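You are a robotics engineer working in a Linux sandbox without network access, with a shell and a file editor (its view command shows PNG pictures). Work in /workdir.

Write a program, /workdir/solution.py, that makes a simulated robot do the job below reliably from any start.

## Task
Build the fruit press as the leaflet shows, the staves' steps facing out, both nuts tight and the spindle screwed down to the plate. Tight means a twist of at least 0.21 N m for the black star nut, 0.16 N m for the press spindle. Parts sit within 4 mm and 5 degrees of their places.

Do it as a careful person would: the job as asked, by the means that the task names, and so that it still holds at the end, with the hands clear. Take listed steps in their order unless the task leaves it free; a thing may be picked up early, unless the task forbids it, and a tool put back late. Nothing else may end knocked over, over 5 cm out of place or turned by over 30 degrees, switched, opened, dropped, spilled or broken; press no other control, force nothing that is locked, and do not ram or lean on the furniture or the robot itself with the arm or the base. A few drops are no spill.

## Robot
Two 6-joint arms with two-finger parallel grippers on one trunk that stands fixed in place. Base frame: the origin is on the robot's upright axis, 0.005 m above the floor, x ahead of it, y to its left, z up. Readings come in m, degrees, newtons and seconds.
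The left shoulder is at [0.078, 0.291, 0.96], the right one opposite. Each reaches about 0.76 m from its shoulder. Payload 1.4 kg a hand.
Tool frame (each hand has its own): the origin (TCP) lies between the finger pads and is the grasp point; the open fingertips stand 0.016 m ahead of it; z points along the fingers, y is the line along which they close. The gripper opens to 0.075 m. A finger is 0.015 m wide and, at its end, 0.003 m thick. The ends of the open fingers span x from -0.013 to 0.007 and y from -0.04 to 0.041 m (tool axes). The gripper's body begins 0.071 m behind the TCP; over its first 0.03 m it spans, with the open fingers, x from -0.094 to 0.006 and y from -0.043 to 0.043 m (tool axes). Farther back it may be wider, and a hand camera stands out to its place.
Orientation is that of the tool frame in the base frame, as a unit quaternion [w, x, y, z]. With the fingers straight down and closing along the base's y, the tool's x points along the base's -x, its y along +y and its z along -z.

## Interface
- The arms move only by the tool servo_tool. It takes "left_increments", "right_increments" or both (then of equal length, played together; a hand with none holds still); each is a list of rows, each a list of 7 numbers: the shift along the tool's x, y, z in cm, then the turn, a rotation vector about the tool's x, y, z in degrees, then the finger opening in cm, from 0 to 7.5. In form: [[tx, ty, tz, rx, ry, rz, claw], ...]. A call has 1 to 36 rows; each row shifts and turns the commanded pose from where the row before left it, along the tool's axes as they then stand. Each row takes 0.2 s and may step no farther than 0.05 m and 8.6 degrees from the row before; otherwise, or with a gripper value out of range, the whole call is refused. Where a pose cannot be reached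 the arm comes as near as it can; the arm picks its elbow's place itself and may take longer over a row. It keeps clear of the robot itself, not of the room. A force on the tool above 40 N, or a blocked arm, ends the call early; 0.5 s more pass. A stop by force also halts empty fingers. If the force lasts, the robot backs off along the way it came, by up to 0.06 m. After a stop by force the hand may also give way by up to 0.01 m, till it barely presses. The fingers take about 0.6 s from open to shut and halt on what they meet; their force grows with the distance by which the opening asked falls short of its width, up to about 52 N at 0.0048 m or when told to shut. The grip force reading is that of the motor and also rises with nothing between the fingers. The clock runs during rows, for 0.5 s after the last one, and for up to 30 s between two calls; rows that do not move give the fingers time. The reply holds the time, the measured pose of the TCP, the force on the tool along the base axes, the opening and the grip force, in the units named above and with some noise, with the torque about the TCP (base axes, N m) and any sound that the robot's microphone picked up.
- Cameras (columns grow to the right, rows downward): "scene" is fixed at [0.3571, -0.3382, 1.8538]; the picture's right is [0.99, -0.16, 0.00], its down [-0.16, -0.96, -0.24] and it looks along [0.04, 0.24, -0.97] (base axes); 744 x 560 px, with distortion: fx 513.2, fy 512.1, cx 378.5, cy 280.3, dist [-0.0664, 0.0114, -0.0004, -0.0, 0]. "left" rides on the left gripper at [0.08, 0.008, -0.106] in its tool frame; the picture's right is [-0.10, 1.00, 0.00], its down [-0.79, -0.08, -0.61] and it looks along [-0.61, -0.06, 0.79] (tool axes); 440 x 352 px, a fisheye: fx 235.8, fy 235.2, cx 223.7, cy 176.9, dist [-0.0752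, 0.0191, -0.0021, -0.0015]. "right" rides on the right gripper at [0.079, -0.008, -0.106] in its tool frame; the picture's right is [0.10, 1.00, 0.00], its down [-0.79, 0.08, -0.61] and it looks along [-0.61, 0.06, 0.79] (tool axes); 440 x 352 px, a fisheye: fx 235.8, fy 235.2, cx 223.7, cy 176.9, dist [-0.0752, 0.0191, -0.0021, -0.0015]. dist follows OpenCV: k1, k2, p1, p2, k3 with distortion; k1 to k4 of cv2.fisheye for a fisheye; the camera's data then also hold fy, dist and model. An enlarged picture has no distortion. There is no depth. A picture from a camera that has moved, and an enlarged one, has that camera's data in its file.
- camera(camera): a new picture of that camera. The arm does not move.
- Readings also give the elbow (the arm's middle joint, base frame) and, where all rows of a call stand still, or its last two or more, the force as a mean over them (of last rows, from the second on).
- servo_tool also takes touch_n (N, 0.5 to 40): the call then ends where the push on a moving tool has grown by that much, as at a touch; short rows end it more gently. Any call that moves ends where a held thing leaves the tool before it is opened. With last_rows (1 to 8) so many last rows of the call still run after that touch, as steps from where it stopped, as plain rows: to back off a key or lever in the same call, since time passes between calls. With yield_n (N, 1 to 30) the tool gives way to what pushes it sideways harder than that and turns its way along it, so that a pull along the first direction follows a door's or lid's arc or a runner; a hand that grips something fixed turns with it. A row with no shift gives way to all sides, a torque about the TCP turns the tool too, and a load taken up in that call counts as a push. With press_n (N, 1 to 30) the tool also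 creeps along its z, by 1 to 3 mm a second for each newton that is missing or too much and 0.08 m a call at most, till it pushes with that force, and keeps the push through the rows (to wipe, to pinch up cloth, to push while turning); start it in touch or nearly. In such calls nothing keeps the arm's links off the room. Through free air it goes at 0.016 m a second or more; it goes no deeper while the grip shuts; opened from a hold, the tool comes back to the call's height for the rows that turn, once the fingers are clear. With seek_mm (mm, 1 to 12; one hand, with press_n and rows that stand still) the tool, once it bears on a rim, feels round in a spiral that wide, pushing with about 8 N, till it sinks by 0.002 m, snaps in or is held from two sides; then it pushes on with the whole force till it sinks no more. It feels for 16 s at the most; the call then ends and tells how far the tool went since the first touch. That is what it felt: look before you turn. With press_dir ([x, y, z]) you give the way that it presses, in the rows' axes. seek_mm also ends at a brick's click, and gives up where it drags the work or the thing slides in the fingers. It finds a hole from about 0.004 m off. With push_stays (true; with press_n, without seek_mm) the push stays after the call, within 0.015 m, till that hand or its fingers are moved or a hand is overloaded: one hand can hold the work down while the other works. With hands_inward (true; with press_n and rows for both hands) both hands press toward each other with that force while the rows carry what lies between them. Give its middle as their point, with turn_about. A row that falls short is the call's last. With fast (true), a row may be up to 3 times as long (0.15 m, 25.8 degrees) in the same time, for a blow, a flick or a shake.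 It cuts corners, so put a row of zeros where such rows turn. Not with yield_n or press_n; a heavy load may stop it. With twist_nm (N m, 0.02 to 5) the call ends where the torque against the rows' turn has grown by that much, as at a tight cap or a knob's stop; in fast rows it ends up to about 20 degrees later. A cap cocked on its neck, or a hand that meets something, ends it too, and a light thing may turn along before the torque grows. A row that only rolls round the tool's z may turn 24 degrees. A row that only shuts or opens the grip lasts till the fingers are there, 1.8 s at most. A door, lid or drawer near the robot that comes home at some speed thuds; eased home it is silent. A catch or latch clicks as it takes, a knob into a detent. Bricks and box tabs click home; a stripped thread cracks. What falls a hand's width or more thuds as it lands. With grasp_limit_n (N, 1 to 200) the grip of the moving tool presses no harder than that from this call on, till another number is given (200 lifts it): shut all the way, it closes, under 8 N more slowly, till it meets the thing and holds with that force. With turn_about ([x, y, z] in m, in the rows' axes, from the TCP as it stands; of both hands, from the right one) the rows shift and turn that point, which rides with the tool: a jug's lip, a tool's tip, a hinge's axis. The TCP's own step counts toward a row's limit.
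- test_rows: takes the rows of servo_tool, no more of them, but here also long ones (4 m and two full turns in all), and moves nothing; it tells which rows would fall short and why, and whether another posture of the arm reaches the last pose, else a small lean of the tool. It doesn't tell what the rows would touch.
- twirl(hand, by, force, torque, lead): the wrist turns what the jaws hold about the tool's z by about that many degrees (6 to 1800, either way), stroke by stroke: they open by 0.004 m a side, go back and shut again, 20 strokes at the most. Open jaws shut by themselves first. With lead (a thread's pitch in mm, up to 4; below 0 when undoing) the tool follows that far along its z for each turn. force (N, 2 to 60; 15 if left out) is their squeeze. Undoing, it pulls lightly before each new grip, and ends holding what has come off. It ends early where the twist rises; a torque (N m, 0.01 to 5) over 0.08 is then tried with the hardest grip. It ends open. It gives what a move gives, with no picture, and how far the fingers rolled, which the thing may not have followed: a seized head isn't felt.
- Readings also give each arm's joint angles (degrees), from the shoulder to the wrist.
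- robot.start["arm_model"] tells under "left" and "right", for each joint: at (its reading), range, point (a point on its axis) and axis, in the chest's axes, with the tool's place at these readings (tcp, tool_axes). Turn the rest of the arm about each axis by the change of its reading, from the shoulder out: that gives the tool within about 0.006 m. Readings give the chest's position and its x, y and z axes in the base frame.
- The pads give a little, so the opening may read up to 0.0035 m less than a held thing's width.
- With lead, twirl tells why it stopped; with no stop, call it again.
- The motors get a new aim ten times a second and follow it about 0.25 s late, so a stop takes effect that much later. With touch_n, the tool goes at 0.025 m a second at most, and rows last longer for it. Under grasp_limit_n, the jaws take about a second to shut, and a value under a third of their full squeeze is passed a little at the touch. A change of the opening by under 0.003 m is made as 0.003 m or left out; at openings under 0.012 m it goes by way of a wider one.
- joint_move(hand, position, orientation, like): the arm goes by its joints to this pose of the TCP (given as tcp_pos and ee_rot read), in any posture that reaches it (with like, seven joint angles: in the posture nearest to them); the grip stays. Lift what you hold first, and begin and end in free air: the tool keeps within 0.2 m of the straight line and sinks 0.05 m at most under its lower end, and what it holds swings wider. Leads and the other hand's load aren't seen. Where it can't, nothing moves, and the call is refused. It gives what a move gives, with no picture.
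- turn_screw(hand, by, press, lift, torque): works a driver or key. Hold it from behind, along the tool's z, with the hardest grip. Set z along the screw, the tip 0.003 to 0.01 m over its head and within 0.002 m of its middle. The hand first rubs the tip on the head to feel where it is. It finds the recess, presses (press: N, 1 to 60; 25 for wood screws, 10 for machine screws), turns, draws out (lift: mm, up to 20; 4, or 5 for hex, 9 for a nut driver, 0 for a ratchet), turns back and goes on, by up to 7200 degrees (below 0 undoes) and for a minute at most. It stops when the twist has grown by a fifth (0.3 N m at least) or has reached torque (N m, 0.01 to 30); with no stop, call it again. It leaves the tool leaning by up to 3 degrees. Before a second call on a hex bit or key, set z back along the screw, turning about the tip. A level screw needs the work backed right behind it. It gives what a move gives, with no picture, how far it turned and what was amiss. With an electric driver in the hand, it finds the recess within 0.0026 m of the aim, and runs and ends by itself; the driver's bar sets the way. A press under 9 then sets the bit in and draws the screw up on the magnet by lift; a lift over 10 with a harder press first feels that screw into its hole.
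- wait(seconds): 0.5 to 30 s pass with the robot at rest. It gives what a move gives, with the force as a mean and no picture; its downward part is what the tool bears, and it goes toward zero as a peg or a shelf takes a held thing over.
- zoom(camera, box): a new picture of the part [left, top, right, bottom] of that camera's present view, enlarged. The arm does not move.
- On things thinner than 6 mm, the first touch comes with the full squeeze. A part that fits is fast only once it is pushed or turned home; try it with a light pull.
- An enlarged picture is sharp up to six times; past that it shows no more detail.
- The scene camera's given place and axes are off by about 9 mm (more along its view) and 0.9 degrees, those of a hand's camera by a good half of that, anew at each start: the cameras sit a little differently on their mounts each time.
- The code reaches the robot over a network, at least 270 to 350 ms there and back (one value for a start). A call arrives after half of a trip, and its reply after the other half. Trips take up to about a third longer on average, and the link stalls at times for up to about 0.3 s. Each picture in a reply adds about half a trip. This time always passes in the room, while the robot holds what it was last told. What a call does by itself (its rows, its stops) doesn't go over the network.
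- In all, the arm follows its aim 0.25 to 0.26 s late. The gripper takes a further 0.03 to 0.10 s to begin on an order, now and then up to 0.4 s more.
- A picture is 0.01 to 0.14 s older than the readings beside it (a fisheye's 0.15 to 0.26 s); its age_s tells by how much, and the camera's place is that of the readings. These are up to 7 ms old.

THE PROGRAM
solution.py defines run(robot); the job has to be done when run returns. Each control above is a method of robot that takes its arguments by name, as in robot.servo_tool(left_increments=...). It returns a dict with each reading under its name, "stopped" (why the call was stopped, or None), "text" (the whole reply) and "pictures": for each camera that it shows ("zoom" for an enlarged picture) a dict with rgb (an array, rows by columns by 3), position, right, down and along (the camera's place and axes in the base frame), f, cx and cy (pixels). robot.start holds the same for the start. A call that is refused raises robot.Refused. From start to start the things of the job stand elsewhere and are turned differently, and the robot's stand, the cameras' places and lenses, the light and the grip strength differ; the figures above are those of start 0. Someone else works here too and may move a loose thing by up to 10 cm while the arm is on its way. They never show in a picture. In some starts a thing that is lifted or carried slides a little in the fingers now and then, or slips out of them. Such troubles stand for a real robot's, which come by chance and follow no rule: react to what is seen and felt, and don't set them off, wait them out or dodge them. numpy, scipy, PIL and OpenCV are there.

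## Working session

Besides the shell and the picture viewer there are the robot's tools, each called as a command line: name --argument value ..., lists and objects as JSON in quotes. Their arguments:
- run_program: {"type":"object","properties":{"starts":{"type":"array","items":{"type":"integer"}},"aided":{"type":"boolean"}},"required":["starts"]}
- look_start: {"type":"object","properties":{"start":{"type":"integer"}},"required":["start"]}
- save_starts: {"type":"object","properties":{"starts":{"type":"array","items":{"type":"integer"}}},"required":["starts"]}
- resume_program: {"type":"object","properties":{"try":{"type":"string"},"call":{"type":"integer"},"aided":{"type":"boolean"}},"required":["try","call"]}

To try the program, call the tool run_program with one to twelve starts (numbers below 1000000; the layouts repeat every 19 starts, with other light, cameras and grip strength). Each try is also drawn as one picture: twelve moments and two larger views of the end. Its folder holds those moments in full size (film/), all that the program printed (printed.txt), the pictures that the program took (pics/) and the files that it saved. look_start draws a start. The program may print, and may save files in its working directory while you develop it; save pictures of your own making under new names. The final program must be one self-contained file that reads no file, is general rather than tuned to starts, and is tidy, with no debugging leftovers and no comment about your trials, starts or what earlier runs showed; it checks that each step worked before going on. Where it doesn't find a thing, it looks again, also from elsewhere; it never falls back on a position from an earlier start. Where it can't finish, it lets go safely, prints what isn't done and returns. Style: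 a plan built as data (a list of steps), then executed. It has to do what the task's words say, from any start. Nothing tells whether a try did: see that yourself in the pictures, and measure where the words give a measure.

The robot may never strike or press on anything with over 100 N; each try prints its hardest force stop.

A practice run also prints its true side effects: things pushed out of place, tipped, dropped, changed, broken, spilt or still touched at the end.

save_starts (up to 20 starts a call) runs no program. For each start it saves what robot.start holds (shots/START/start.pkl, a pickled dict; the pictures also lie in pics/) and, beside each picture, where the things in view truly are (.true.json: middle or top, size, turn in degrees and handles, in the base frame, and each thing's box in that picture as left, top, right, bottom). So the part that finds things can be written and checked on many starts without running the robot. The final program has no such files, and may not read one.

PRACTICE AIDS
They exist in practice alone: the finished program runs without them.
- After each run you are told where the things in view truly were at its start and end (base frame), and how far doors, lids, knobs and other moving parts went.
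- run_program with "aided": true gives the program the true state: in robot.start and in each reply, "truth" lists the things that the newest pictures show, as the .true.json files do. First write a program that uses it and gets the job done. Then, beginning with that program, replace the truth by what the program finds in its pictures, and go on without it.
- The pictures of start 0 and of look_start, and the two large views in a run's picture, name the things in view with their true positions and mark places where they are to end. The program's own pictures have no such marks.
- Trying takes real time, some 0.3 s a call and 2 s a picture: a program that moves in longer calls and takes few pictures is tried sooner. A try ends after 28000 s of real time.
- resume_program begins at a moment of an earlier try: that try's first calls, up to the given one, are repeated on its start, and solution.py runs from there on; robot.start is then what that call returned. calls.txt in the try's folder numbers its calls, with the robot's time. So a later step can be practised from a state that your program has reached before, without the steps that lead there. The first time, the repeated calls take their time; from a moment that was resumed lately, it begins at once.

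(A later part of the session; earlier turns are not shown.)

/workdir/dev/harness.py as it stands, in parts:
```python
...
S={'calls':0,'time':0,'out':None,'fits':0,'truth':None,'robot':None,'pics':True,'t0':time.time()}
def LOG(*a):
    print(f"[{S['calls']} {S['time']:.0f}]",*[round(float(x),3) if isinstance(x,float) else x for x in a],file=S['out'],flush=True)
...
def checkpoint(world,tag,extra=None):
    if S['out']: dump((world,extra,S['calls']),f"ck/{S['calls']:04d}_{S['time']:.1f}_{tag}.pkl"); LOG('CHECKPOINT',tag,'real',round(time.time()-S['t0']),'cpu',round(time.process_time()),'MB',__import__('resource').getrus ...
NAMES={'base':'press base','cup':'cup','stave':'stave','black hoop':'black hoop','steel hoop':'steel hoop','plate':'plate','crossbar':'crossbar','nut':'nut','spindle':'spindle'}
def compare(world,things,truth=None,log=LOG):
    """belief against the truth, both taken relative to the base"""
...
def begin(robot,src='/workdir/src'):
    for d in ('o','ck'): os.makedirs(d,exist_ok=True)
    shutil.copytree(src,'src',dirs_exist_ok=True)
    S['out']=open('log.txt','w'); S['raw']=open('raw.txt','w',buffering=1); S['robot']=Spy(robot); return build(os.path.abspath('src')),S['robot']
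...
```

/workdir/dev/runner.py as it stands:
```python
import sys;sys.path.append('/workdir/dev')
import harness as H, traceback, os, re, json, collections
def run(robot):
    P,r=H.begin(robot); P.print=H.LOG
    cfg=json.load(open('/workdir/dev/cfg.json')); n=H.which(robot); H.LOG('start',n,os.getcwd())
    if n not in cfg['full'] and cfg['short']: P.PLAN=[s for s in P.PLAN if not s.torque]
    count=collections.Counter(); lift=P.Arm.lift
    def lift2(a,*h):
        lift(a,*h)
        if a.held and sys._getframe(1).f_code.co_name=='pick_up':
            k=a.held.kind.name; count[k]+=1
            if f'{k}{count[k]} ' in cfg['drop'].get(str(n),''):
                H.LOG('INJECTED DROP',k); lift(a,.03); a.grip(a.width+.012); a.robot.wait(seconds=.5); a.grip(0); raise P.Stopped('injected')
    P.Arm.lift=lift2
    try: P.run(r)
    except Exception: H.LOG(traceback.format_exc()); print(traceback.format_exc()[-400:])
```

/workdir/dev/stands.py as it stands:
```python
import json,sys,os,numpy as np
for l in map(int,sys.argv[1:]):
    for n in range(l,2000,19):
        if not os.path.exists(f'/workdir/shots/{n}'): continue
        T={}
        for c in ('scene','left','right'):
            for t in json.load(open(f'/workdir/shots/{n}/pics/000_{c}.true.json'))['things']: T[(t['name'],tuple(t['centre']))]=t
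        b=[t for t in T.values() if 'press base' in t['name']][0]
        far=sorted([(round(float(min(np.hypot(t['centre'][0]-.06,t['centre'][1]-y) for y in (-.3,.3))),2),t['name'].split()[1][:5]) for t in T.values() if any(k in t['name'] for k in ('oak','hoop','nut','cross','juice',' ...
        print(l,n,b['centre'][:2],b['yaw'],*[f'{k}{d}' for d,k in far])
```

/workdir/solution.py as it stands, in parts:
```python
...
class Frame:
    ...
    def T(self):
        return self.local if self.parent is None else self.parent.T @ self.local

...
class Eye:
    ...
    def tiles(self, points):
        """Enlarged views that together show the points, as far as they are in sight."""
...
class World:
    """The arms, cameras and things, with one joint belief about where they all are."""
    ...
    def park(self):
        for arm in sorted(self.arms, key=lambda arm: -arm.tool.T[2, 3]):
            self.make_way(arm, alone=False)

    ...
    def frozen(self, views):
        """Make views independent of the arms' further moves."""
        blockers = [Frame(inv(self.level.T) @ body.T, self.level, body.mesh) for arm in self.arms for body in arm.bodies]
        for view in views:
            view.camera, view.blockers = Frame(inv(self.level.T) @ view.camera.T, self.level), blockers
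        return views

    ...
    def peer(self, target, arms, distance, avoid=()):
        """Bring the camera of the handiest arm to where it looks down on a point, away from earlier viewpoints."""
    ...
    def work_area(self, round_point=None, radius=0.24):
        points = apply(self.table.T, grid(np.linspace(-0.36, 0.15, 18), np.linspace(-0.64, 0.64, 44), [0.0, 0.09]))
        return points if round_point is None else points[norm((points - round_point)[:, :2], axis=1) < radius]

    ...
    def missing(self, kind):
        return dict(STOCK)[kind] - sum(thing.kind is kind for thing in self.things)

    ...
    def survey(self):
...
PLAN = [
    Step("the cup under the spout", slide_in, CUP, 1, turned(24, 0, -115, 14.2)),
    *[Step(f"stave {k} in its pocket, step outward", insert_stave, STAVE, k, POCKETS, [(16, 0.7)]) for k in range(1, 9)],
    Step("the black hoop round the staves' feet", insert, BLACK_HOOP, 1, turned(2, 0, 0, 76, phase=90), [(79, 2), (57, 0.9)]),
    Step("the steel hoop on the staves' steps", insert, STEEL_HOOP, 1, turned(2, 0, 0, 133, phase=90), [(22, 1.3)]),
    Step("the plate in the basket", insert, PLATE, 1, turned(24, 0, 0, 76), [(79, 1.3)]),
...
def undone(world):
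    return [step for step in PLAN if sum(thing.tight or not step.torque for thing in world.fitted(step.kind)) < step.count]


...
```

```bash
cd /workdir; python dev/stands.py 12 13 14 15 16 17 18 0 1 2 3 4 6 7 | cut -c1-120
```

```text
12 12 [0.53, -0.193] -127.0 black0.86 stave0.68 stave0.68 stave0.64
12 31 [0.478, -0.41] -127.0 black0.77 stave0.64 stave0.6 stave0.56
12 50 [0.484, -0.481] -127.0 black0.78 stave0.66 stave0.59 stave0.56
12 69 [0.574, 0.093] -82.0 stave0.69 black0.68 steel0.61 stave0.49
13 13 [0.689, 0.076] -73.0 steel0.73 stave0.73 black0.66 stave0.63
13 32 [0.689, 0.076] -73.0 steel0.73 stave0.73 black0.66 stave0.63
13 51 [0.689, 0.076] -73.0 steel0.73 stave0.73 black0.66 stave0.63
13 70 [0.689, 0.076] -73.0 steel0.73 stave0.73 black0.66 stave0.63
14 14 [0.618, -0.067] -89.0 black0.63 steel0.61 stave0.49 stave0.49
14 33 [0.618, -0.067] -89.0 black0.63 steel0.61 stave0.49 stave0.49
14 52 [0.618, -0.067] -89.0 black0.63 steel0.61 stave0.49 stave0.49
14 71 [0.618, -0.067] -89.0 black0.63 steel0.61 stave0.49 stave0.49
15 15 [0.524, -0.108] -124.0 black0.73 stave0.67 stave0.6 stave0.59
15 34 [0.524, -0.108] -124.0 black0.73 stave0.67 stave0.6 stave0.59
15 53 [0.678, -0.088] -79.0 steel0.7 black0.67 stave0.59 press0.53
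15 72 [0.524, -0.108] -124.0 black0.73 stave0.67 stave0.6 stave0.59
16 16 [0.613, -0.137] -100.0 black0.67 stave0.61 steel0.6 stave0.56
16 35 [0.569, -0.082] -100.0 black0.62 stave0.55 steel0.54 stave0.52
16 54 [0.657, -0.192] -100.0 black0.72 stave0.67 steel0.65 stave0.61
16 73 [0.569, -0.082] -100.0 black0.62 stave0.55 steel0.54 stave0.52
17 17 [0.565, -0.127] -101.0 stave0.72 black0.57 steel0.56 stave0.49
17 36 [0.565, -0.127] -101.0 stave0.72 black0.57 steel0.56 stave0.49
17 55 [0.565, -0.127] -101.0 stave0.72 black0.57 steel0.56 stave0.49
17 74 [0.565, -0.127] -101.0 stave0.72 black0.57 steel0.56 stave0.49
18 18 [0.592, -0.103] -94.0 stave0.75 black0.62 steel0.61 stave0.54
18 37 [0.639, -0.156] -94.0 stave0.77 black0.68 steel0.67 stave0.59
18 56 [0.592, -0.103] -94.0 stave0.75 black0.62 steel0.61 stave0.54
18 75 [0.592, -0.103] -94.0 stave0.75 black0.62 steel0.61 stave0.54
0 0 [0.561, -0.039] -84.0 steel0.61 cross0.56 black0.54 stave0.48
0 19 [0.66, -0.029] -84.0 steel0.7 cross0.66 black0.64 stave0.58
0 38 [0.605, 0.016] -84.0 steel0.65 cross0.59 black0.58 stave0.53
0 57 [0.715, -0.073] -84.0 steel0.76 cross0.72 black0.7 stave0.63
1 1 [0.649, -0.097] -85.0 stave0.73 steel0.67 black0.66 stave0.57
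1 20 [0.547, -0.051] -85.0 stave0.63 steel0.57 black0.55 stave0.47
1 39 [0.547, -0.051] -85.0 stave0.63 steel0.57 black0.55 stave0.47
1 58 [0.547, -0.051] -85.0 stave0.63 steel0.57 black0.55 stave0.47
2 2 [0.55, -0.05] -89.0 stave0.63 steel0.59 black0.5 stave0.49
2 21 [0.65, -0.04] -89.0 stave0.73 steel0.69 black0.59 stave0.58
2 40 [0.55, -0.05] -89.0 stave0.63 steel0.59 black0.5 stave0.49
2 59 [0.55, -0.05] -89.0 stave0.63 steel0.59 black0.5 stave0.49
3 3 [0.586, -0.2] -98.0 black0.61 steel0.6 stave0.53 stave0.51
3 22 [0.586, -0.2] -98.0 black0.61 steel0.6 stave0.53 stave0.51
3 41 [0.586, -0.2] -98.0 black0.61 steel0.6 stave0.53 stave0.51
3 60 [0.586, -0.2] -98.0 black0.61 steel0.6 stave0.53 stave0.51
4 4 [0.564, -0.092] -95.0 steel0.67 black0.59 stave0.53 stave0.49
4 23 [0.609, -0.146] -95.0 steel0.73 black0.65 stave0.57 stave0.54
4 42 [0.564, -0.092] -95.0 steel0.67 black0.59 stave0.53 stave0.49
4 61 [0.564, -0.092] -95.0 steel0.67 black0.59 stave0.53 stave0.49
6 6 [0.477, -0.34] -130.0 black0.73 stave0.68 stave0.66 stave0.64
6 25 [0.623, -0.401] -85.0 steel0.83 stave0.73 stave0.71 black0.65
6 44 [0.668, -0.347] -85.0 steel0.84 stave0.77 stave0.76 black0.7
6 63 [0.483, -0.41] -130.0 black0.72 stave0.7 stave0.67 stave0.67
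6 82 [0.577, 0.097] -85.0 stave0.7 stave0.66 steel0.63 star0.58
6 101 [0.483, -0.41] -130.0 black0.72 stave0.7 stave0.67 stave0.67
6 120 [0.477, -0.34] -130.0 black0.73 stave0.68 stave0.66 stave0.64
6 139 [0.483, -0.41] -130.0 black0.72 stave0.7 stave0.67 stave0.67
6 158 [0.483, -0.41] -130.0 black0.72 stave0.7 stave0.67 stave0.67
6 177 [0.483, -0.41] -130.0 black0.72 stave0.7 stave0.67 stave0.67
6 196 [0.483, -0.41] -130.0 black0.72 stave0.7 stave0.67 stave0.67
6 215 [0.483, -0.41] -130.0 black0.72 stave0.7 stave0.67 stave0.67
6 234 [0.483, -0.41] -130.0 black0.72 stave0.7 stave0.67 stave0.67
6 253 [0.669, -0.347] -85.0 steel0.84 stave0.77 stave0.76 black0.7
7 7 [0.565, -0.151] -128.0 stave0.79 stave0.77 black0.75 stave0.7
7 26 [0.557, -0.081] -128.0 stave0.78 stave0.77 black0.72 stave0.68
7 45 [0.565, -0.151] -128.0 stave0.79 stave0.77 black0.75 stave0.7
7 64 [0.586, 0.051] -83.0 steel0.7 stave0.66 press0.55 black0.54
7 83 [0.565, -0.151] -128.0 stave0.79 stave0.77 black0.75 stave0.7
7 102 [0.586, 0.051] -83.0 steel0.7 stave0.66 press0.55 black0.54
7 121 [0.565, -0.151] -128.0 stave0.79 stave0.77 black0.75 stave0.7
7 140 [0.635, -0.143] -128.0 stave0.86 stave0.84 black0.81 stave0.77
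7 159 [0.565, -0.151] -128.0 stave0.79 stave0.77 black0.75 stave0.7
7 178 [0.586, 0.051] -83.0 steel0.7 stave0.66 press0.55 black0.54
7 197 [0.586, 0.051] -83.0 steel0.7 stave0.66 press0.55 black0.54
7 216 [0.586, 0.051] -83.0 steel0.7 stave0.66 press0.55 black0.54
7 235 [0.635, -0.143] -128.0 stave0.86 stave0.84 black0.81 stave0.77
7 254 [0.586, 0.051] -83.0 steel0.7 stave0.66 press0.55 black0.54
```

```bash
cd /workdir; wc runs/036_start1000/calls.txt; grep -n "left the\|stopped" runs/036_start100[036]/calls.txt | cut -c1-250; sed -n 1195,1215p runs/036_start1000/calls.txt | cut -c1-200; ls runs/036_start1000/pics | wc -l; ls runs/036_start1000/pics | tail -4; df -h . | tail -1
```

```text
 1416  5664 28924 runs/036_start1000/calls.txt
1195 2688.8 s zoom
1196 2689.3 s zoom
1197 2689.8 s zoom
1198 2690.4 s zoom
1199 2690.9 s zoom
1200 2724.9 s servo_tool
1201 2725.9 s joint_move
1202 2726.3 s zoom
1203 2726.8 s zoom
1204 2734.5 s servo_tool
1205 2735.6 s joint_move
1206 2735.9 s zoom
1207 2736.4 s zoom
1208 2742.4 s servo_tool
1209 2743.5 s joint_move
1210 2743.8 s zoom
1211 2744.3 s zoom
1212 2744.8 s zoom
1213 2745.3 s zoom
1214 2745.8 s zoom
1215 2746.3 s zoom
1584
998_zoom.json
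998_zoom.png
999_zoom.json
999_zoom.png
/dev/vda        252G   20G   62G  25% /
```

```bash
cd /workdir; echo '{"short":true,"full":[],"drop":{},"upto":11}' > dev/cfg.json; python - <<'E'
import re
s=open('dev/runner.py').read()
s=s.replace("    count=collections","    if 'upto' in cfg: undone=P.undone; P.undone=lambda w:[s for s in undone(w) if any(s is t for t in P.PLAN[:cfg['upto']])]\n    count=collections")
open('dev/runner.py','w').write(s)
E
cp dev/runner.py solution.py
```

```text
(no output)
```

run_program --starts '[1000,1003,1005,1006]' --aided true

```text
start 1000: the program ran to its end; ended at 1504 s after 928 calls; force stops 0; side effects: none; picture: runs/037_start1000/film.png
truly, at the start (base frame, m): fruit press base middle [0.484, -0.481, 0.85], turned -127.0 degrees; white juice cup middle [0.278, -0.446, 0.764], turned -123.0 degrees; oak stave middle [0.598, -0.326, 0.794], turned 136.0 degrees; oak stave middle [0.65, -0.242, 0.794], turned 5.0 degrees; oak stave middle [0.439, -0.295, 0.794], turned -140.0 degrees; oak stave middle [0.331, -0.376, 0.794], turned 176.0 degrees; oak stave middle [0.686, -0.514, 0.794], turned -121.0 degrees; oak stave middle [0.406, -0.211, 0.794], turned 146.0 degrees; oak stave middle [0.555, -0.046, 0.794], turned -97.0 degrees; oak stave middle [0.373, -0.236, 0.794], turned -44.0 degrees; wide black hoop middle [0.84, -0.338, 0.755], turned -93.0 degrees; narrow steel hoop middle [0.35, -0.732, 0.755], turned 69.0 degrees; oak pressing plate middle [0.263, -0.569, 0.795], turned -123.0 degrees; red crossbar middle [0.147, -0.561, 0.758], turned -133.0 degrees; black star nut middle [0.361, -0.288, 0.755], turned 153.0 degrees; black star nut middle [0.475, -0.141, 0.755], turned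 106.0 degrees
truly, at the end (base frame, m): fruit press base middle [0.484, -0.481, 0.85], turned -127.0 degrees; white juice cup middle [0.415, -0.429, 0.78], turned 140.0 degrees; oak stave middle [0.516, -0.557, 0.856], turned -173.0 degrees; oak stave middle [0.501, -0.441, 0.856], turned 8.0 degrees; oak stave middle [0.451, -0.507, 0.856], turned 98.0 degrees; oak stave middle [0.565, -0.491, 0.856], turned -81.0 degrees; oak stave middle [0.554, -0.534, 0.856], turned -127.0 degrees; oak stave middle [0.544, -0.453, 0.856], turned -37.0 degrees; oak stave middle [0.473, -0.545, 0.856], turned 143.0 degrees; oak stave middle [0.462, -0.463, 0.856], turned 53.0 degrees; wide black hoop middle [0.509, -0.497, 0.833], turned -37.0 degrees; narrow steel hoop middle [0.506, -0.498, 0.89], turned -37.0 degrees; oak pressing plate middle [0.292, -0.409, 0.795], turned 135.0 degrees; red crossbar middle [0.147, -0.561, 0.758], turned -133.0 degrees; black star nut middle [0.361, -0.288, 0.755], turned 153.0 degrees; black star nut middle [0.475, -0.141, 0.755], turned 106.0 degrees
  return _methods._mean(a, axis=axis, dtype=dtype,
  ret = ret.dtype.type(ret / rcount)

start 1003: the program ran to its end; ended at 1589 s after 976 calls; force stops 0; side effects: none; picture: runs/037_start1003/film.png
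truly, at the start (base frame, m): fruit press base middle [0.678, -0.088, 0.849], turned -79.0 degrees; white juice cup middle [0.503, -0.191, 0.762], turned -165.0 degrees; oak stave middle [0.427, 0.194, 0.793], turned -49.0 degrees; oak stave middle [0.458, 0.071, 0.793], turned 8.0 degrees; oak stave middle [0.536, 0.343, 0.793], turned 96.0 degrees; oak stave middle [0.497, -0.1, 0.793], turned -148.0 degrees; oak stave middle [0.437, 0.337, 0.793], turned 158.0 degrees; oak stave middle [0.61, 0.092, 0.793], turned 137.0 degrees; oak stave middle [0.499, 0.029, 0.793], turned 32.0 degrees; oak stave middle [0.43, 0.113, 0.793], turned -92.0 degrees; wide black hoop middle [0.722, 0.19, 0.753], turned -82.0 degrees; narrow steel hoop middle [0.755, -0.332, 0.753], turned 15.0 degrees; oak pressing plate middle [0.587, -0.299, 0.793], turned -85.0 degrees; red crossbar middle [0.5, -0.424, 0.756], turned -93.0 degrees; black star nut middle [0.504, -0.03, 0.753], turned -13.0 degrees; black star nut middle [0.43, 0.009, 0.753], turned 166.0 degrees
truly, at the end (base frame, m): fruit press base middle [0.623, -0.102, 0.849], turned -78.0 degrees; white juice cup middle [0.538, -0.12, 0.778], turned -157.0 degrees; oak stave middle [0.71, -0.084, 0.855], turned -78.0 degrees; oak stave middle [0.604, -0.064, 0.855], turned 57.0 degrees; oak stave middle [0.665, -0.153, 0.855], turned -169.0 degrees; oak stave middle [0.621, -0.145, 0.855], turned 147.0 degrees; oak stave middle [0.702, -0.128, 0.855], turned -123.0 degrees; oak stave middle [0.596, -0.107, 0.855], turned 102.0 degrees; oak stave middle [0.641, -0.038, 0.855], turned 12.0 degrees; oak stave middle [0.685, -0.047, 0.855], turned -34.0 degrees; wide black hoop middle [0.653, -0.095, 0.831], turned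 12.0 degrees; narrow steel hoop middle [0.653, -0.095, 0.888], turned 12.0 degrees; oak pressing plate middle [0.587, -0.299, 0.793], turned -85.0 degrees; red crossbar middle [0.5, -0.424, 0.756], turned -93.0 degrees; black star nut middle [0.68, -0.43, 0.753], turned -45.0 degrees; black star nut middle [0.43, 0.009, 0.753], turned 166.0 degrees
  return _methods._mean(a, axis=axis, dtype=dtype,
  ret = ret.dtype.type(ret / rcount)

start 1005: the program ran to its end; ended at 2302 s after 1238 calls; force stops 0; side effects: none; picture: runs/037_start1005/film.png
truly, at the start (base frame, m): fruit press base middle [0.665, -0.133, 0.851], turned -101.0 degrees; white juice cup middle [0.452, -0.225, 0.764], turned 95.0 degrees; oak stave middle [0.499, 0.294, 0.795], turned -129.0 degrees; oak stave middle [0.446, 0.177, 0.795], turned -36.0 degrees; oak stave middle [0.454, 0.061, 0.795], turned 98.0 degrees; oak stave middle [0.491, -0.017, 0.795], turned -57.0 degrees; oak stave middle [0.595, 0.081, 0.795], turned -120.0 degrees; oak stave middle [0.647, 0.26, 0.795], turned -22.0 degrees; oak stave middle [0.837, 0.04, 0.795], turned 119.0 degrees; oak stave middle [0.542, 0.346, 0.795], turned 166.0 degrees; wide black hoop middle [0.7, 0.118, 0.755], turned -93.0 degrees; narrow steel hoop middle [0.696, -0.477, 0.755], turned -65.0 degrees; oak pressing plate middle [0.513, -0.337, 0.795], turned -90.0 degrees; red crossbar middle [0.423, -0.52, 0.758], turned -94.0 degrees; black star nut middle [0.485, -0.082, 0.755], turned -61.0 degrees; black star nut middle [0.431, -0.136, 0.755], turned -176.0 degrees
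truly, at the end (base frame, m): fruit press base middle [0.636, -0.143, 0.851], turned -97.0 degrees; white juice cup middle [0.552, -0.131, 0.78], turned 133.0 degrees; oak stave middle [0.63, -0.1, 0.857], turned 36.0 degrees; oak stave middle [0.712, -0.111, 0.857], turned -53.0 degrees; oak stave middle [0.674, -0.088, 0.857], turned -9.0 degrees; oak stave middle [0.724, -0.154, 0.857], turned -96.0 degrees; oak stave middle [0.702, -0.193, 0.857], turned -142.0 degrees; oak stave middle [0.608, -0.139, 0.857], turned 83.0 degrees; oak stave middle [0.659, -0.205, 0.857], turned 173.0 degrees; oak stave middle [0.62, -0.183, 0.857], turned 128.0 degrees; wide black hoop middle [0.665, -0.147, 0.833], turned -7.0 degrees; narrow steel hoop middle [0.666, -0.147, 0.89], turned -8.0 degrees; oak pressing plate middle [0.532, 0.088, 0.819], turned -176.0 degrees; red crossbar middle [0.423, -0.52, 0.758], turned -94.0 degrees; black star nut middle [0.485, -0.082, 0.755], turned -61.0 degrees; black star nut middle [0.431, -0.136, 0.755], turned -176.0 degrees
  return _methods._mean(a, axis=axis, dtype=dtype,
  ret = ret.dtype.type(ret / rcount)

start 1006: the program ran to its end; ended at 1757 s after 1122 calls; force stops 0; side effects: none; picture: runs/037_start1006/film.png
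truly, at the start (base frame, m): fruit press base middle [0.592, -0.103, 0.85], turned -94.0 degrees; white juice cup middle [0.401, -0.173, 0.763], turned -116.0 degrees; oak stave middle [0.398, 0.057, 0.794], turned -25.0 degrees; oak stave middle [0.408, 0.195, 0.794], turned 139.0 degrees; oak stave middle [0.444, -0.018, 0.794], turned 89.0 degrees; oak stave middle [0.54, 0.345, 0.794], turned 175.0 degrees; oak stave middle [0.602, 0.316, 0.794], turned 157.0 degrees; oak stave middle [0.751, -0.012, 0.794], turned -57.0 degrees; oak stave middle [0.558, 0.412, 0.794], turned 52.0 degrees; oak stave middle [0.435, 0.255, 0.794], turned 4.0 degrees; wide black hoop middle [0.668, 0.178, 0.754], turned 76.0 degrees; narrow steel hoop middle [0.664, -0.385, 0.754], turned -107.0 degrees; oak pressing plate middle [0.494, -0.294, 0.794], turned -95.0 degrees; red crossbar middle [0.382, -0.364, 0.757], turned -93.0 degrees; black star nut middle [0.397, -0.005, 0.754], turned 125.0 degrees; black star nut middle [0.437, -0.074, 0.754], turned 173.0 degrees
truly, at the end (base frame, m): fruit press base middle [0.555, -0.102, 0.85], turned -95.0 degrees; white juice cup middle [0.471, -0.092, 0.779], turned -98.0 degrees; oak stave middle [0.59, -0.047, 0.856], turned -5.0 degrees; oak stave middle [0.526, -0.098, 0.856], turned 85.0 degrees; oak stave middle [0.54, -0.142, 0.856], turned 130.0 degrees; oak stave middle [0.622, -0.15, 0.856], turned -141.0 degrees; oak stave middle [0.58, -0.161, 0.856], turned 175.0 degrees; oak stave middle [0.63, -0.067, 0.856], turned -50.0 degrees; oak stave middle [0.643, -0.11, 0.856], turned -95.0 degrees; oak stave middle [0.548, -0.059, 0.856], turned 39.0 degrees; wide black hoop middle [0.585, -0.103, 0.832], turned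 -5.0 degrees; narrow steel hoop middle [0.585, -0.106, 0.889], turned 174.0 degrees; oak pressing plate middle [0.494, -0.294, 0.794], turned -95.0 degrees; red crossbar middle [0.382, -0.364, 0.757], turned -93.0 degrees; black star nut middle [0.397, -0.005, 0.754], turned 125.0 degrees; black star nut middle [0.448, -0.628, 0.754], turned 90.0 degrees
  return _methods._mean(a, axis=axis, dtype=dtype,
  ret = ret.dtype.type(ret / rcount)
```

```bash
cd /workdir; ./tr 037 170 14; for s in 1000 1003 1005 1006; do echo "== $s"; grep -h "drag\|pull\|base shift \[0. 0. 0.\]" runs/037_start$s/log.txt | cut -c1-170; done
```

```text
== 1000 real 1748 cpu 126 MB 331
[804 1298] suspect steel hoop 0.141 237.45 [0.62 0.04 0. ]
   1x[828 1347] searched [ 0.35 -0.73 0.78] 2 []
[928 1500] The press is built.
== 1003 real 1865 cpu 174 MB 329
[236 421] TROUBLE stave 1 stopped in row 15 (right hand): the held thing left the tool insert_stave:322, pull_base:32, follow:171, send:153]
[976 1585] The press is built.
== 1005 real 2815 cpu 521 MB 333
[728 1398] TROUBLE stave 8 the stave is not where it was expected insert_stave:324, insert:314, fetch:180, take:164, free_part:97, rake_near:81, drag_near:65, drag:56, se
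   1x[770 1466] searched [0.78 0.19 0.78] 2 []
[803 1564] TROUBLE stave 8 the stave is not where it was expected insert_stave:324, insert:314, fetch:180, take:164, free_part:97, rake_near:81, drag_near:65, drag:56, se
   1x[842 1627] searched [0.72 0.28 0.78] 2 []
[1238 2299] The press is built.
== 1006 real 2181 cpu 184 MB 379
[1122 1752] The press is built.
== 1000
[147 234]   base shift [0. 0. 0.] 10.628 0
[199 301]   base shift [0. 0. 0.] 10.7 0
[255 389]   base shift [0. 0. 0.] 11.841 0
[316 488]   base shift [0. 0. 0.] 11.944 0
[370 575]   base shift [0. 0. 0.] 11.959 0
[424 660]   base shift [0. 0. 0.] 11.976 0
[483 749]   base shift [0. 0. 0.] 10.632 0
[571 894]   base shift [0. 0. 0.] 10.636 0
[648 1012]   drag right True 3.652 2.802 [-160.    0.    0.] 0 60 0 17 0 [-1.79 64.4  58.36 -1.6   2.71 -1.43]
[648 1012]   drag right True 3.652 2.802 [-160.    0.    0.] -10 66 0 17 0 [ 1.21 67.26 54.88 -6.41 14.55  3.97]
[648 1012]   drag right True 3.402 2.802 [-160.    0.    0.] 0 72 0 12 0 [ -1.81  68.81  55.94 -15.58   2.69  -1.45]
[648 1012]   drag right True 3.652 2.802 [-160.    0.    0.] -30 78 50 17 0 [  2.27  67.55  69.66 -31.6   35.94  56.62]
[648 1012]   drag right True 3.652 2.802 [-160.    0.    0.] 0 66 -25 17 0 [  0.37  59.93  73.98 -18.72   4.65 -25.53]
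[648 1012]   drag right True 3.402 2.802 [-160.    0.    0.] -10 66 25 12 0 [-1.62 64.12 60.63 -9.23 12.01 27.74]
[662 1052]   drag right True 3.399 2.799 [-160.    0.    0.] 0 72 0 12 0 [ -1.69  67.86  58.38 -16.72   2.43  -1.43]
== 1003
[154 249]   base shift [0. 0. 0.] 140.794 0
[234 415]   pull 2 99.548 24.8 [-97.72 -19.01  -0.64   0.11  -0.06  -0.05]
[236 421] TROUBLE stave 1 in its pocket, step outward stopped in row 15 (right hand): the held thing left the tool; the commanded pose is now the measured one ['run:86', 
[248 428]   base shift [0. 0. 0.] 15.355 0
[304 517]   base shift [0. 0. 0.] 16.519 0
[356 595]   base shift [0. 0. 0.] 16.648 0
[427 707]   base shift [0. 0. 0.] 17.375 0
[483 796]   base shift [0. 0. 0.] 15.944 0
[538 881]   base shift [0. 0. 0.] 15.88 0
[596 963]   base shift [0. 0. 0.] 16.929 0
[689 1107]   base shift [0. 0. 0.] 12.45 0
[791 1281]   drag left False 2.344 1.494 [-89.99 107.25   0.  ] 10 42 75 17 0 [-12.87  71.25  55.69  15.37 -10.13  59.85]
== 1005
[146 226]   base shift [0. 0. 0.] 206.402 0
[165 296]   pull 2 40.5 24.6 [-35.61 -19.29   0.32   0.09  -0.44  -0.2 ]
[166 300]   pull 5 25.135 24.8 [-22.26 -11.69  -0.91  -2.39   5.12  -1.86]
[167 305]   pull 8 19.995 24.8 [-16.84 -10.87  -1.66  -1.52   4.24  -2.1 ]
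[168 310]   pull 11 16.48 24.8 [-13.16 -10.24  -1.53  -1.12   3.33  -2.3 ]
[169 315]   pull 14 12.9 24.8 [-9.69 -9.13 -1.51 -1.19  2.58 -2.45]
[170 319]   pull 17 8.229 24.8 [-5.16 -7.67 -1.25 -0.57  1.44 -2.53]
[171 324]   pull 20 2.667 24.8 [ 0.14 -5.76 -0.76 -0.09  0.11 -2.79]
[227 398]   base shift [0. 0. 0.] 74.212 0
[289 515]   base shift [0. 0. 0.] 74.24 0
[347 617]   base shift [0. 0. 0.] 71.854 0
[408 737]   base shift [0. 0. 0.] 73.041 0
[496 906]   base shift [0. 0. 0.] 69.804 0
[580 1068]   base shift [0. 0. 0.] 69.203 0
[666 1231]   base shift [0. 0. 0.] 68.122 0
[666 1231]   drag left True 12.436 9.122 [-54.72 150.35   0.  ] -10 78 75 26 0 [-22.3   91.24  28.94 -21.89   5.92  77.43]
[666 1231]   drag left True 12.683 9.122 [-54.72 150.35   0.  ] -20 72 100 26 0 [-20.66  89.96  28.99 -13.93  16.86 107.02]
[666 1231]   drag left True 12.675 9.444 [-55.    95.26   0.  ] -20 78 100 26 0 [-19.85  92.93  30.65 -24.82  17.99 105.08]
[666 1231]   drag left True 14.41 11.11 [-86.6 -50.    0. ] -10 84 75 26 32 [-19.47  82.38  53.62 -43.73   7.43  76.73]
[666 1231]   drag left True 14.41 11.11 [-86.6 -50.    0. ] -20 84 75 26 32 [-16.89  83.73  50.07 -41.22  19.94  78.13]
[666 1231]   drag left True 11.17 9.122 [-54.72 150.35   0.  ] -10 78 75 26 0 [-22.36  87.19  37.07 -25.97   5.86  77.41]
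[666 1231]   drag left True 13.057 9.122 [-54.72 150.35   0.  ] -20 84 75 40 0 [-22.56  93.63  29.59 -30.82  15.7   77.61]
[666 1231]   drag left True 11.814 9.444 [-55.    95.26   0.  ] -20 84 75 26 0 [-21.06  91.18  34.8  -33.53  17.03  77.76]
[707 1349]   drag left True 11.261 9.128 [-54.72 150.35   0.  ] -10 78 75 26 0 [-22.34  87.6   36.37 -25.2    6.01  77.41]
[728 1398] TROUBLE stave 8 in its pocket, step outward the stave is not where it was expected ['run:86', 'insert_stave:324', 'insert:314', 'fetch:180', 'take:164', 'free_
[770 1466]   base shift [0. 0. 0.] 68.098 0
[770 1466]   drag left True 7.323 5.385 [-102.85  122.57    0.  ] -20 72 100 26 0 [-10.39  81.66  46.44 -22.22  19.15 107.83]
[770 1466]   drag left True 6.728 5.385 [-102.85  122.57    0.  ] 0 78 -75 26 0 [ -8.22  82.56  46.89 -30.27   2.74 -73.31]
[770 1466]   drag left True 7.094 5.385 [-102.85  122.57    0.  ] 20 72 -75 26 0 [-13.84  81.56  40.41 -15.5  -21.62 -81.21]
[770 1466]   drag left True 6.96 5.385 [-102.85  122.57    0.  ] 30 78 -75 26 0 [-16.53  83.89  42.14 -24.29 -34.57 -82.45]
[770 1466]   drag left True 7.331 5.385 [-102.85  122.57    0.  ] -20 72 100 26 0 [-10.32  79.36  50.97 -24.45  19.22 107.85]
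[770 1466]   drag left True 7.051 5.385 [-102.85  122.57    0.  ] 0 66 -100 26 0 [ -7.23  81.23  41.1  -11.2    3.5  -97.02]
[783 1520]   drag left True 6.737 5.382 [-102.85  122.57    0.  ] 0 78 -75 26 0 [ -8.29  82.36  46.49 -29.88   2.7  -73.33]
[803 1564] TROUBLE stave 8 in its pocket, step outward the stave is not where it was expected ['run:86', 'insert_stave:324', 'insert:314', 'fetch:180', 'take:164', 'free_
[842 1627]   base shift [0. 0. 0.] 68.112 0
[842 1627]   drag left False 2.8 1.5 [-122.57  102.85    0.  ] 10 48 -75 26 0 [ -4.53  75.17  50.97   3.4   -7.95 -80.12]
== 1006
[154 232]   base shift [0. 0. 0.] 61.698 0
[230 394]   pull 2 40.108 25.0 [-40.15   1.13   0.72   0.02  -0.3   -0.43]
[231 398]   pull 5 23.986 25.0 [-24.03   0.39  -0.2   -0.65   4.41  -0.31]
[232 402]   pull 8 19.677 25.0 [-19.72   0.21  -0.29  -0.62   3.33  -0.12]
[233 407]   pull 11 13.478 25.0 [-13.54  -0.26  -0.05  -0.59   2.63   0.19]
[234 412]   pull 14 8.187 25.0 [-8.26 -0.53 -0.25 -0.66  1.63  0.51]
[235 416]   pull 17 4.87 25.0 [-4.91 -0.31 -0.11 -0.65  1.12  0.37]
[236 421]   pull 20 0.965 25.0 [-0.98 -0.12 -0.26 -0.78  0.18  0.42]
[356 594]   base shift [0. 0. 0.] 11.51 0
[408 667]   base shift [0. 0. 0.] 11.601 0
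[464 756]   base shift [0. 0. 0.] 11.588 0
[520 840]   base shift [0. 0. 0.] 11.462 0
[611 980]   base shift [0. 0. 0.] 11.546 0
[709 1130]   base shift [0. 0. 0.] 10.013 0
[799 1265]   base shift [0. 0. 0.] 9.533 0
```

```bash
cd /workdir; awk '{d=$2-t; t=$2; if (d>14) printf "%s@%d:%s(%d) ", $1,$2,substr($4,1,1),d}' runs/036_start1000/calls.txt; echo; cat ov.py; ls runs/036_start1000/film; cat runs/036_start1000/pics/999_zoom.json
```

```text
86@160:z(22) 194@339:s(31) 756@1265:s(17) 801@1375:s(38) 821@1445:s(34) 837@1498:s(34) 853@1550:s(35) 869@1607:s(35) 885@1661:s(37) 903@1730:s(36) 919@1784:s(34) 935@1839:s(35) 951@1892:s(35) 967@1944:s(34) 983@2000:s(37) 999@2055:s(34) 1015@2107:z(30) 1038@2168:s(34) 1054@2220:s(35) 1070@2277:s(35) 1086@2331:s(37) 1104@2400:s(36) 1120@2454:s(33) 1136@2508:s(35) 1152@2562:s(35) 1168@2614:s(34) 1184@2669:s(37) 1200@2724:s(34) 1216@2776:z(30) 1239@2837:s(34) 1255@2889:s(35) 1271@2946:s(35) 1287@3000:s(37) 1305@3069:s(36) 1321@3122:s(33) 1337@3176:s(35) 1353@3230:s(35) 1369@3282:s(34) 1385@3337:s(37) 1401@3393:s(34) 
"""stack overlay sheets: ov.py RUN name-prefix..."""
import sys,glob,cv2,numpy as np
ims=[]
for a in sys.argv[2:]:
    im=cv2.imread(sorted(glob.glob(f'/workdir/runs/{sys.argv[1]}/o/{a}*'))[0]); w=im.shape[1]; n=max(1,int(np.ceil(w/420-.01)))
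    for r in range(int(np.ceil(im.shape[0]/420))):
        hh=im.shape[0]//int(np.ceil(im.shape[0]/420))
        ims+=[i for i in (im[r*hh:(r+1)*hh,k*(w//n):(k+1)*(w//n)] for k in range(n)) if i.mean()>3]
cols=min(3,len(ims)); H=max(i.shape[0] for i in ims); o=np.zeros((H*-(-len(ims)//cols),420*cols,3),np.uint8)
for k,i in enumerate(ims): o[k//cols*H:k//cols*H+i.shape[0],k%cols*420:k%cols*420+i.shape[1]]=i
cv2.imwrite('/workdir/v/a.png',o)
00_0s.png
01_64s.png
02_161s.png
03_269s.png
04_442s.png
05_849s.png
06_1043s.png
07_1453s.png
08_1847s.png
09_2285s.png
10_3231s.png
11_3415s.png
{"position": [-0.0221, -0.7066, 1.0986], "right": [-0.2903, 0.9543, -0.0708], "down": [0.8378, 0.2893, 0.4631], "along": [0.4624, 0.0751, -0.8835], "f": 278.7, "cx": 111.5, "cy": 359.1, "age_s": 0.207}
```

```bash
cd /workdir; cat src/g_find.py; grep -n "SEATS" -B1 -A3 src/b_models.py; cat dev/runner_all.py | head -20
```

```text
# ---------------------------------------------------------------- finding things by their colours

CELL, CORNER, CELLS, BORDER = 0.004, np.array([0.0, -0.9]), (300, 450), 80


def tumbled(kind):
    """Sets of poses, one for each height, in which a dropped part may lie on other things."""
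    rests = [rest for rest in kind.rests if rest[2, 0] <= 0 <= rest[2, 1]]
    slopes = [0 * X] + [slope * DEG * axis for slope in (-30, -14, 14, 30) for axis in (X, Y)]
    leaning = [pose(turn=slope) @ rest for rest in rests for slope in slopes]
    return [[shifted(T, (height * MM - apply(T, kind.skin)[:, 2].min()) * Z) for T in leaning] for height in (0, 14, 27, 56, 78, 120, 157)]


class Evidence:
    """What the colours in some views say of each place over the table, leaving out what known things explain."""

    def __init__(self, views, height):
        self.views, self.height, self.levels, self.looks = views, height, {}, []
        for view in views:
            looks = [likeness(SHADE * view.colour, material) for material in range(len(LOOKS))]
            grey = np.clip(SHADE * view.colour[..., 0] * 70 + 180, 0, 255).astype(np.uint8)
            ground = cv2.medianBlur(grey, 2 * int(0.012 * view.f / norm(view.camera.T[:3, 3] - view.on_level(view.size / 2, height))) + 3)
            looks[STEEL] = np.minimum(cv2.blur(cv2.absdiff(grey, ground), (3, 3)) / np.float32(10), 1) * (1 - np.maximum(looks[WOOD], looks[RED]))
            looks = [cv2.convertScaleAbs(look, alpha=255) for look in looks]
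            looks[BLACK] = looks[GREY] = np.maximum(looks[BLACK], looks[GREY])
            self.looks.append(looks)
        self.open = [np.full(view.size[::-1], 255, np.uint8) for view in views]
        for view in views:
            self.explain(view.blockers, [view])

    def explain(self, bodies, views):
        self.levels = {}
        for view, looks, unexplained in zip(self.views, self.looks, self.open):
            for body in (body for body in bodies if view in views and view.shows(body)):
                local = apply(inv(view.camera.T) @ body.T, body.mesh.points)
                corners = np.clip(view.pixels(local), -2e4, 2e4).astype(np.int32)[body.mesh.faces]
                ahead = local[body.mesh.faces, 2].min(1) > 0.005
                brush = np.ones((2 * int(0.002 * view.f / max(local[:, 2].mean(), 0.15)) + 3,) * 2, np.uint8)
                for material in np.unique(body.mesh.material):
                    mask = np.zeros(unexplained.shape, np.uint8)
                    for triangle in corners[ahead & (body.mesh.material == material)]:
                        cv2.fillConvexPoly(mask, triangle, 1)
                    fits = 255 if material in (STEEL, WHITE) else cv2.dilate(looks[material], brush)
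                    cv2.multiply(unexplained, 255 - cv2.dilate(mask, brush) * fits, unexplained, 1 / 255)

    def level(self, material, z):
        """For each cell, from -1 to 1, how much the place at height `z` over the table looks like a material."""
        key = material, round(z / 0.006)
        if key not in self.levels:
            total = np.zeros((*CELLS, 2), np.float32)
            cells = np.array([[0, CELL, CORNER[0]], [CELL, 0, CORNER[1]], [0, 0, self.height + key[1] * 0.006], [0, 0, 1]])
            for view, looks, unexplained in zip(self.views, self.looks, self.open):
                lens = np.array([[view.f, 0, view.middle[0], 0], [0, view.f, view.middle[1], 0], [0, 0, 1, 0]])
                look, weight = np.float32([looks[material], unexplained]) / 255
                total += cv2.warpPerspective(cv2.merge([(2 * look - 1) * weight, weight]),
                                             lens @ inv(view.camera.T) @ cells, CELLS[::-1], flags=cv2.WARP_INVERSE_MAP | cv2.INTER_LINEAR)
            self.levels[key] = np.pad(total[..., 0] / (total[..., 1] + 0.7), BORDER)
        return self.levels[key]

    def votes(self, kind, T):
        """The places that should, and those just beside them that should not, look like a thing in a pose."""
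        points, normals, materials = kind.samples
        own = apply(T, points)
        beside = own + 0.011 * unit((normals @ T[:3, :3].T + 0.1 * (own - own.mean(0))) * (1, 1, 0))
        outside = kind.distance(apply(inv(T), beside)) > 0.006
        for places, wanted, weight in ((own, materials, 1.0), (beside[outside], materials[outside], -0.4)):
            for place, material in zip(places, wanted):
                yield *np.round(place[:2] / CELL).astype(int) + BORDER, self.level(material, place[2]), weight / len(places)

    def score(self, kind, T):
        return float(sum(level[i, j] * weight for i, j, level, weight in self.votes(kind, shifted(T, -np.r_[CORNER, self.height]))))

    def candidates(self, kind, rests, count, table, yaws=None):
        """The likeliest poses of a kind of thing on the table, each with its score."""
        step = min(0.012 / kind.mesh.radius, 20 * DEG)
        options = [T for rest in rests for T in (kind.yaws(rest, step) if yaws is None else yawed(yaws) @ rest)]
        best, choice = np.full(CELLS, -np.inf, np.float32), np.zeros(CELLS, int)
        for number, T in enumerate(options):
            score = np.zeros(CELLS, np.float32)
            for i, j, level, weight in self.votes(kind, T):
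                cv2.scaleAdd(level[i:i + CELLS[0], j:j + CELLS[1]], weight, score, score)
            choice[score > best] = number
            best = np.maximum(best, score)
        peaks = np.argwhere((best == ndimage.maximum_filter(best, 7)) & (best != 0))
        places = np.c_[CORNER + CELL * peaks, np.full(len(peaks), self.height)]
        order = np.argsort(-best[tuple(peaks.T)])
        order = order[(np.abs(apply(inv(table), places[order])[:, :2]) < (0.38, 0.66)).all(1)]
        return [(best[tuple(peaks[k])], shifted(options[choice[tuple(peaks[k])]], places[k])) for k in order[:count]]

    def table(self):
        """The pose of the table's top: the rectangle of its size that holds the most green."""
        green = cv2.resize(np.maximum(self.level(TABLE, 0), -0.05), None, fx=0.5, fy=0.5, interpolation=cv2.INTER_AREA)
        size = tuple(int(side / (2 * CELL)) for side in np.ptp(BENCH.mesh.points, axis=0)[1::-1])
        options = []
        for yaw in range(-70, 71):
            M = cv2.getRotationMatrix2D((green.shape[1] / 2, green.shape[0] / 2), -yaw, 1)
            sums = cv2.blur(cv2.warpAffine(green, M, green.shape[::-1]), size, borderType=cv2.BORDER_CONSTANT)
            _, score, _, place = cv2.minMaxLoc(sums)
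            cell = (cv2.invertAffineTransform(M) @ (*place, 1))[::-1] * 2 - BORDER
            options.append((score, yaw, (*(CORNER + CELL * cell), self.height)))
        _, yaw, place = max(options)
        return yawed(yaw * DEG, place)
165-            [slab(-107, 107, -47, 47, 0, 26)], 2)
166:SEATS = {(STAVE, RACK): [pose(np.r_[slot, 8] * MM) for slot in RACK_SLOTS], (SPINDLE, HOLDER): [pose(8 * MM * Z)]}
167-LEAFLET = Kind("leaflet", [loft([[(x, 0, 2), (x, 150, 260), (x, 153, 258), (x, 3, 0)] for x in (-208, 208)], WHITE)],
168-               [slab(-220, 220, -10, 15, 0, 310, -30), slab(-220, 220, 70, 190, 0, 130)])
169-BENCH = Kind("table", [box(-360, 360, -650, 650, -30, 0, TABLE)], [slab(-365, 900, -1500, 1500, -300, 0)], 2)
import sys;sys.path.append('/workdir/dev')
import harness as H, traceback
def run(robot):
    P,r=H.begin(robot)
    w=P.World(r)
    try:
        w.survey()
        for k,step in enumerate(P.PLAN):
            step.skill(w,step,P.free_of(w,step)); H.checkpoint(w,f'step{k}')
    except Exception as e:
        H.LOG(traceback.format_exc()); H.checkpoint(w,'crash'); print('CRASH',repr(e))
```

```bash
cd /workdir; cat > dev/runner_survey.py <<'E'
import sys;sys.path.append('/workdir/dev')
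import harness as H, traceback, numpy as np
def run(robot):
    P,r=H.begin(robot); P.print=H.LOG
    w=P.World(r,P.PLAN)
    try:
        w.survey(); H.checkpoint(w,'step0')
        print([(k.name,w.missing(k)) for k in w.steps if w.missing(k)])
        H.compare(w,w.things,H.S['truth'],H.LOG)
        # one round of search views at the parts of interest
        for kind in (P.PLATE,P.CUP):
            t=[t for t in robot.start['truth'] if H.NAMES[kind.name] in t['name']][0]; target=np.array(t['centre']); views=[];places=[]
            while len(places)<2 and (arm:=w.peer(target,w.arms,.33,places)):
                places.append(arm.eye.frame.T[:3,3]); views+=w.frozen(arm.eye.tiles(w.work_area(target)))
            w.park(); H.checkpoint(w,'search'+kind.name,views+w.frozen(w.eye.tiles(w.work_area())))
    except Exception: H.LOG(traceback.format_exc()); print(traceback.format_exc()[-400:])
E
cp dev/runner_survey.py solution.py
```

```text
(no output)
```

resume_program --try "036_start1003" --call 346 --aided true

```text
start 1003: the program crashed; ended at 667 s after 0 calls; force stops 0; side effects: none; picture: runs/038_start1003/film.png
truly, at the start (base frame, m): fruit press base middle [0.678, -0.088, 0.849], turned -79.0 degrees; white juice cup middle [0.503, -0.191, 0.762], turned -165.0 degrees; oak stave middle [0.427, 0.194, 0.793], turned -49.0 degrees; oak stave middle [0.458, 0.071, 0.793], turned 8.0 degrees; oak stave middle [0.536, 0.343, 0.793], turned 96.0 degrees; oak stave middle [0.497, -0.1, 0.793], turned -148.0 degrees; oak stave middle [0.437, 0.337, 0.793], turned 158.0 degrees; oak stave middle [0.61, 0.092, 0.793], turned 137.0 degrees; oak stave middle [0.499, 0.029, 0.793], turned 32.0 degrees; oak stave middle [0.43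, 0.113, 0.793], turned -92.0 degrees; wide black hoop middle [0.722, 0.19, 0.753], turned -82.0 degrees; narrow steel hoop middle [0.755, -0.332, 0.753], turned 15.0 degrees; oak pressing plate middle [0.587, -0.299, 0.793], turned -85.0 degrees; red crossbar middle [0.5, -0.424, 0.756], turned -93.0 degrees; black star nut middle [0.504, -0.03, 0.753], turned -13.0 degrees; black star nut middle [0.43, 0.009, 0.753], turned 166.0 degrees
truly, at the end (base frame, m): fruit press base middle [0.609, -0.104, 0.849], turned -79.0 degrees; white juice cup middle [0.494, -0.13, 0.778], turned -142.0 degrees; oak stave middle [0.427, 0.194, 0.793], turned -49.0 degrees; oak stave middle [0.458, 0.071, 0.793], turned 8.0 degrees; oak stave middle [0.536, 0.343, 0.793], turned 96.0 degrees; oak stave middle [0.481, -0.262, 0.793], turned 136.0 degrees; oak stave middle [0.437, 0.337, 0.793], turned 158.0 degrees; oak stave middle [0.61, 0.092, 0.793], turned 137.0 degrees; oak stave middle [0.499, 0.029, 0.793], turned 32.0 degrees; oak stave middle [0.43, 0.113, 0.793], turned -92.0 degrees; wide black hoop middle [0.722, 0.19, 0.753], turned -82.0 degrees; narrow steel hoop middle [0.755, -0.332, 0.753], turned 15.0 degrees; oak pressing plate middle [0.587, -0.299, 0.793], turned -85.0 degrees; red crossbar middle [0.5, -0.424, 0.756], turned -93.0 degrees; black star nut middle [0.589, -0.647, 0.753], turned -90.0 degrees; black star nut middle [0.43, 0.009, 0.753], turned 166.0 degrees
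Traceback (most recent call last):
  File "solution.py", line 5, in run
    w=P.World(r,P.PLAN)
  File "/workdir/runs/038_start1003/src/h_world.py", line 17, in __init__
    self.arms = [Arm(robot, hand, self.belief) for hand in HANDS]
                 ~~~^^^^^^^^^^^^^^^^^^^^^^^^^^
  File "/workdir/runs/038_start1003/src/e_arm.py", line 82, in __init__
    mount = inv(read_pose(robot.start, hand)) @ camera_pose(robot.start["pictures"][hand])
                                                            ~~~~~~~~~~~~~~~~~~~~~~~^^^^^^
KeyError: 'left'
```

resume_program --try "036_start1000" --call 800 --aided true

```text
start 1000: the program crashed; ended at 1338 s after 0 calls; force stops 0; side effects: none; picture: runs/039_start1000/film.png
truly, at the start (base frame, m): fruit press base middle [0.484, -0.481, 0.85], turned -127.0 degrees; white juice cup middle [0.278, -0.446, 0.764], turned -123.0 degrees; oak stave middle [0.598, -0.326, 0.794], turned 136.0 degrees; oak stave middle [0.65, -0.242, 0.794], turned 5.0 degrees; oak stave middle [0.439, -0.295, 0.794], turned -140.0 degrees; oak stave middle [0.331, -0.376, 0.794], turned 176.0 degrees; oak stave middle [0.686, -0.514, 0.794], turned -121.0 degrees; oak stave middle [0.406, -0.211, 0.794], turned 146.0 degrees; oak stave middle [0.555, -0.046, 0.794], turned -97.0 degrees; oak stave middle [0.373, -0.236, 0.794], turned -44.0 degrees; wide black hoop middle [0.84, -0.338, 0.755], turned -93.0 degrees; narrow steel hoop middle [0.35, -0.732, 0.755], turned 69.0 degrees; oak pressing plate middle [0.263, -0.569, 0.795], turned -123.0 degrees; red crossbar middle [0.147, -0.561, 0.758], turned -133.0 degrees; black star nut middle [0.361, -0.288, 0.755], turned 153.0 degrees; black star nut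 middle [0.475, -0.141, 0.755], turned 106.0 degrees
truly, at the end (base frame, m): fruit press base middle [0.448, -0.488, 0.85], turned -122.0 degrees; white juice cup middle [0.374, -0.442, 0.78], turned 142.0 degrees; oak stave middle [0.443, -0.553, 0.856], turned 149.0 degrees; oak stave middle [0.46, -0.447, 0.856], turned 13.0 degrees; oak stave middle [0.424, -0.473, 0.856], turned 58.0 degrees; oak stave middle [0.505, -0.454, 0.856], turned -32.0 degrees; oak stave middle [0.487, -0.561, 0.856], turned -167.0 degrees; oak stave middle [0.416, -0.517, 0.856], turned 103.0 degrees; oak stave middle [0.523, -0.534, 0.856], turned -122.0 degrees; oak stave middle [0.531, -0.49, 0.856], turned -76.0 degrees; wide black hoop middle [0.84, -0.338, 0.755], turned -93.0 degrees; narrow steel hoop middle [0.35, -0.732, 0.755], turned 69.0 degrees; oak pressing plate middle [0.545, -0.184, 0.819], turned 129.0 degrees; red crossbar middle [0.147, -0.561, 0.758], turned -133.0 degrees; black star nut middle [0.361, -0.288, 0.755], turned 153.0 degrees; black star nut middle [0.475, -0.141, 0.755], turned 106.0 degrees
Traceback (most recent call last):
  File "solution.py", line 5, in run
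    w=P.World(r,P.PLAN)
  File "/workdir/runs/039_start1000/src/h_world.py", line 17, in __init__
    self.arms = [Arm(robot, hand, self.belief) for hand in HANDS]
                 ~~~^^^^^^^^^^^^^^^^^^^^^^^^^^
  File "/workdir/runs/039_start1000/src/e_arm.py", line 82, in __init__
    mount = inv(read_pose(robot.start, hand)) @ camera_pose(robot.start["pictures"][hand])
                                                            ~~~~~~~~~~~~~~~~~~~~~~~^^^^^^
KeyError: 'left'
```

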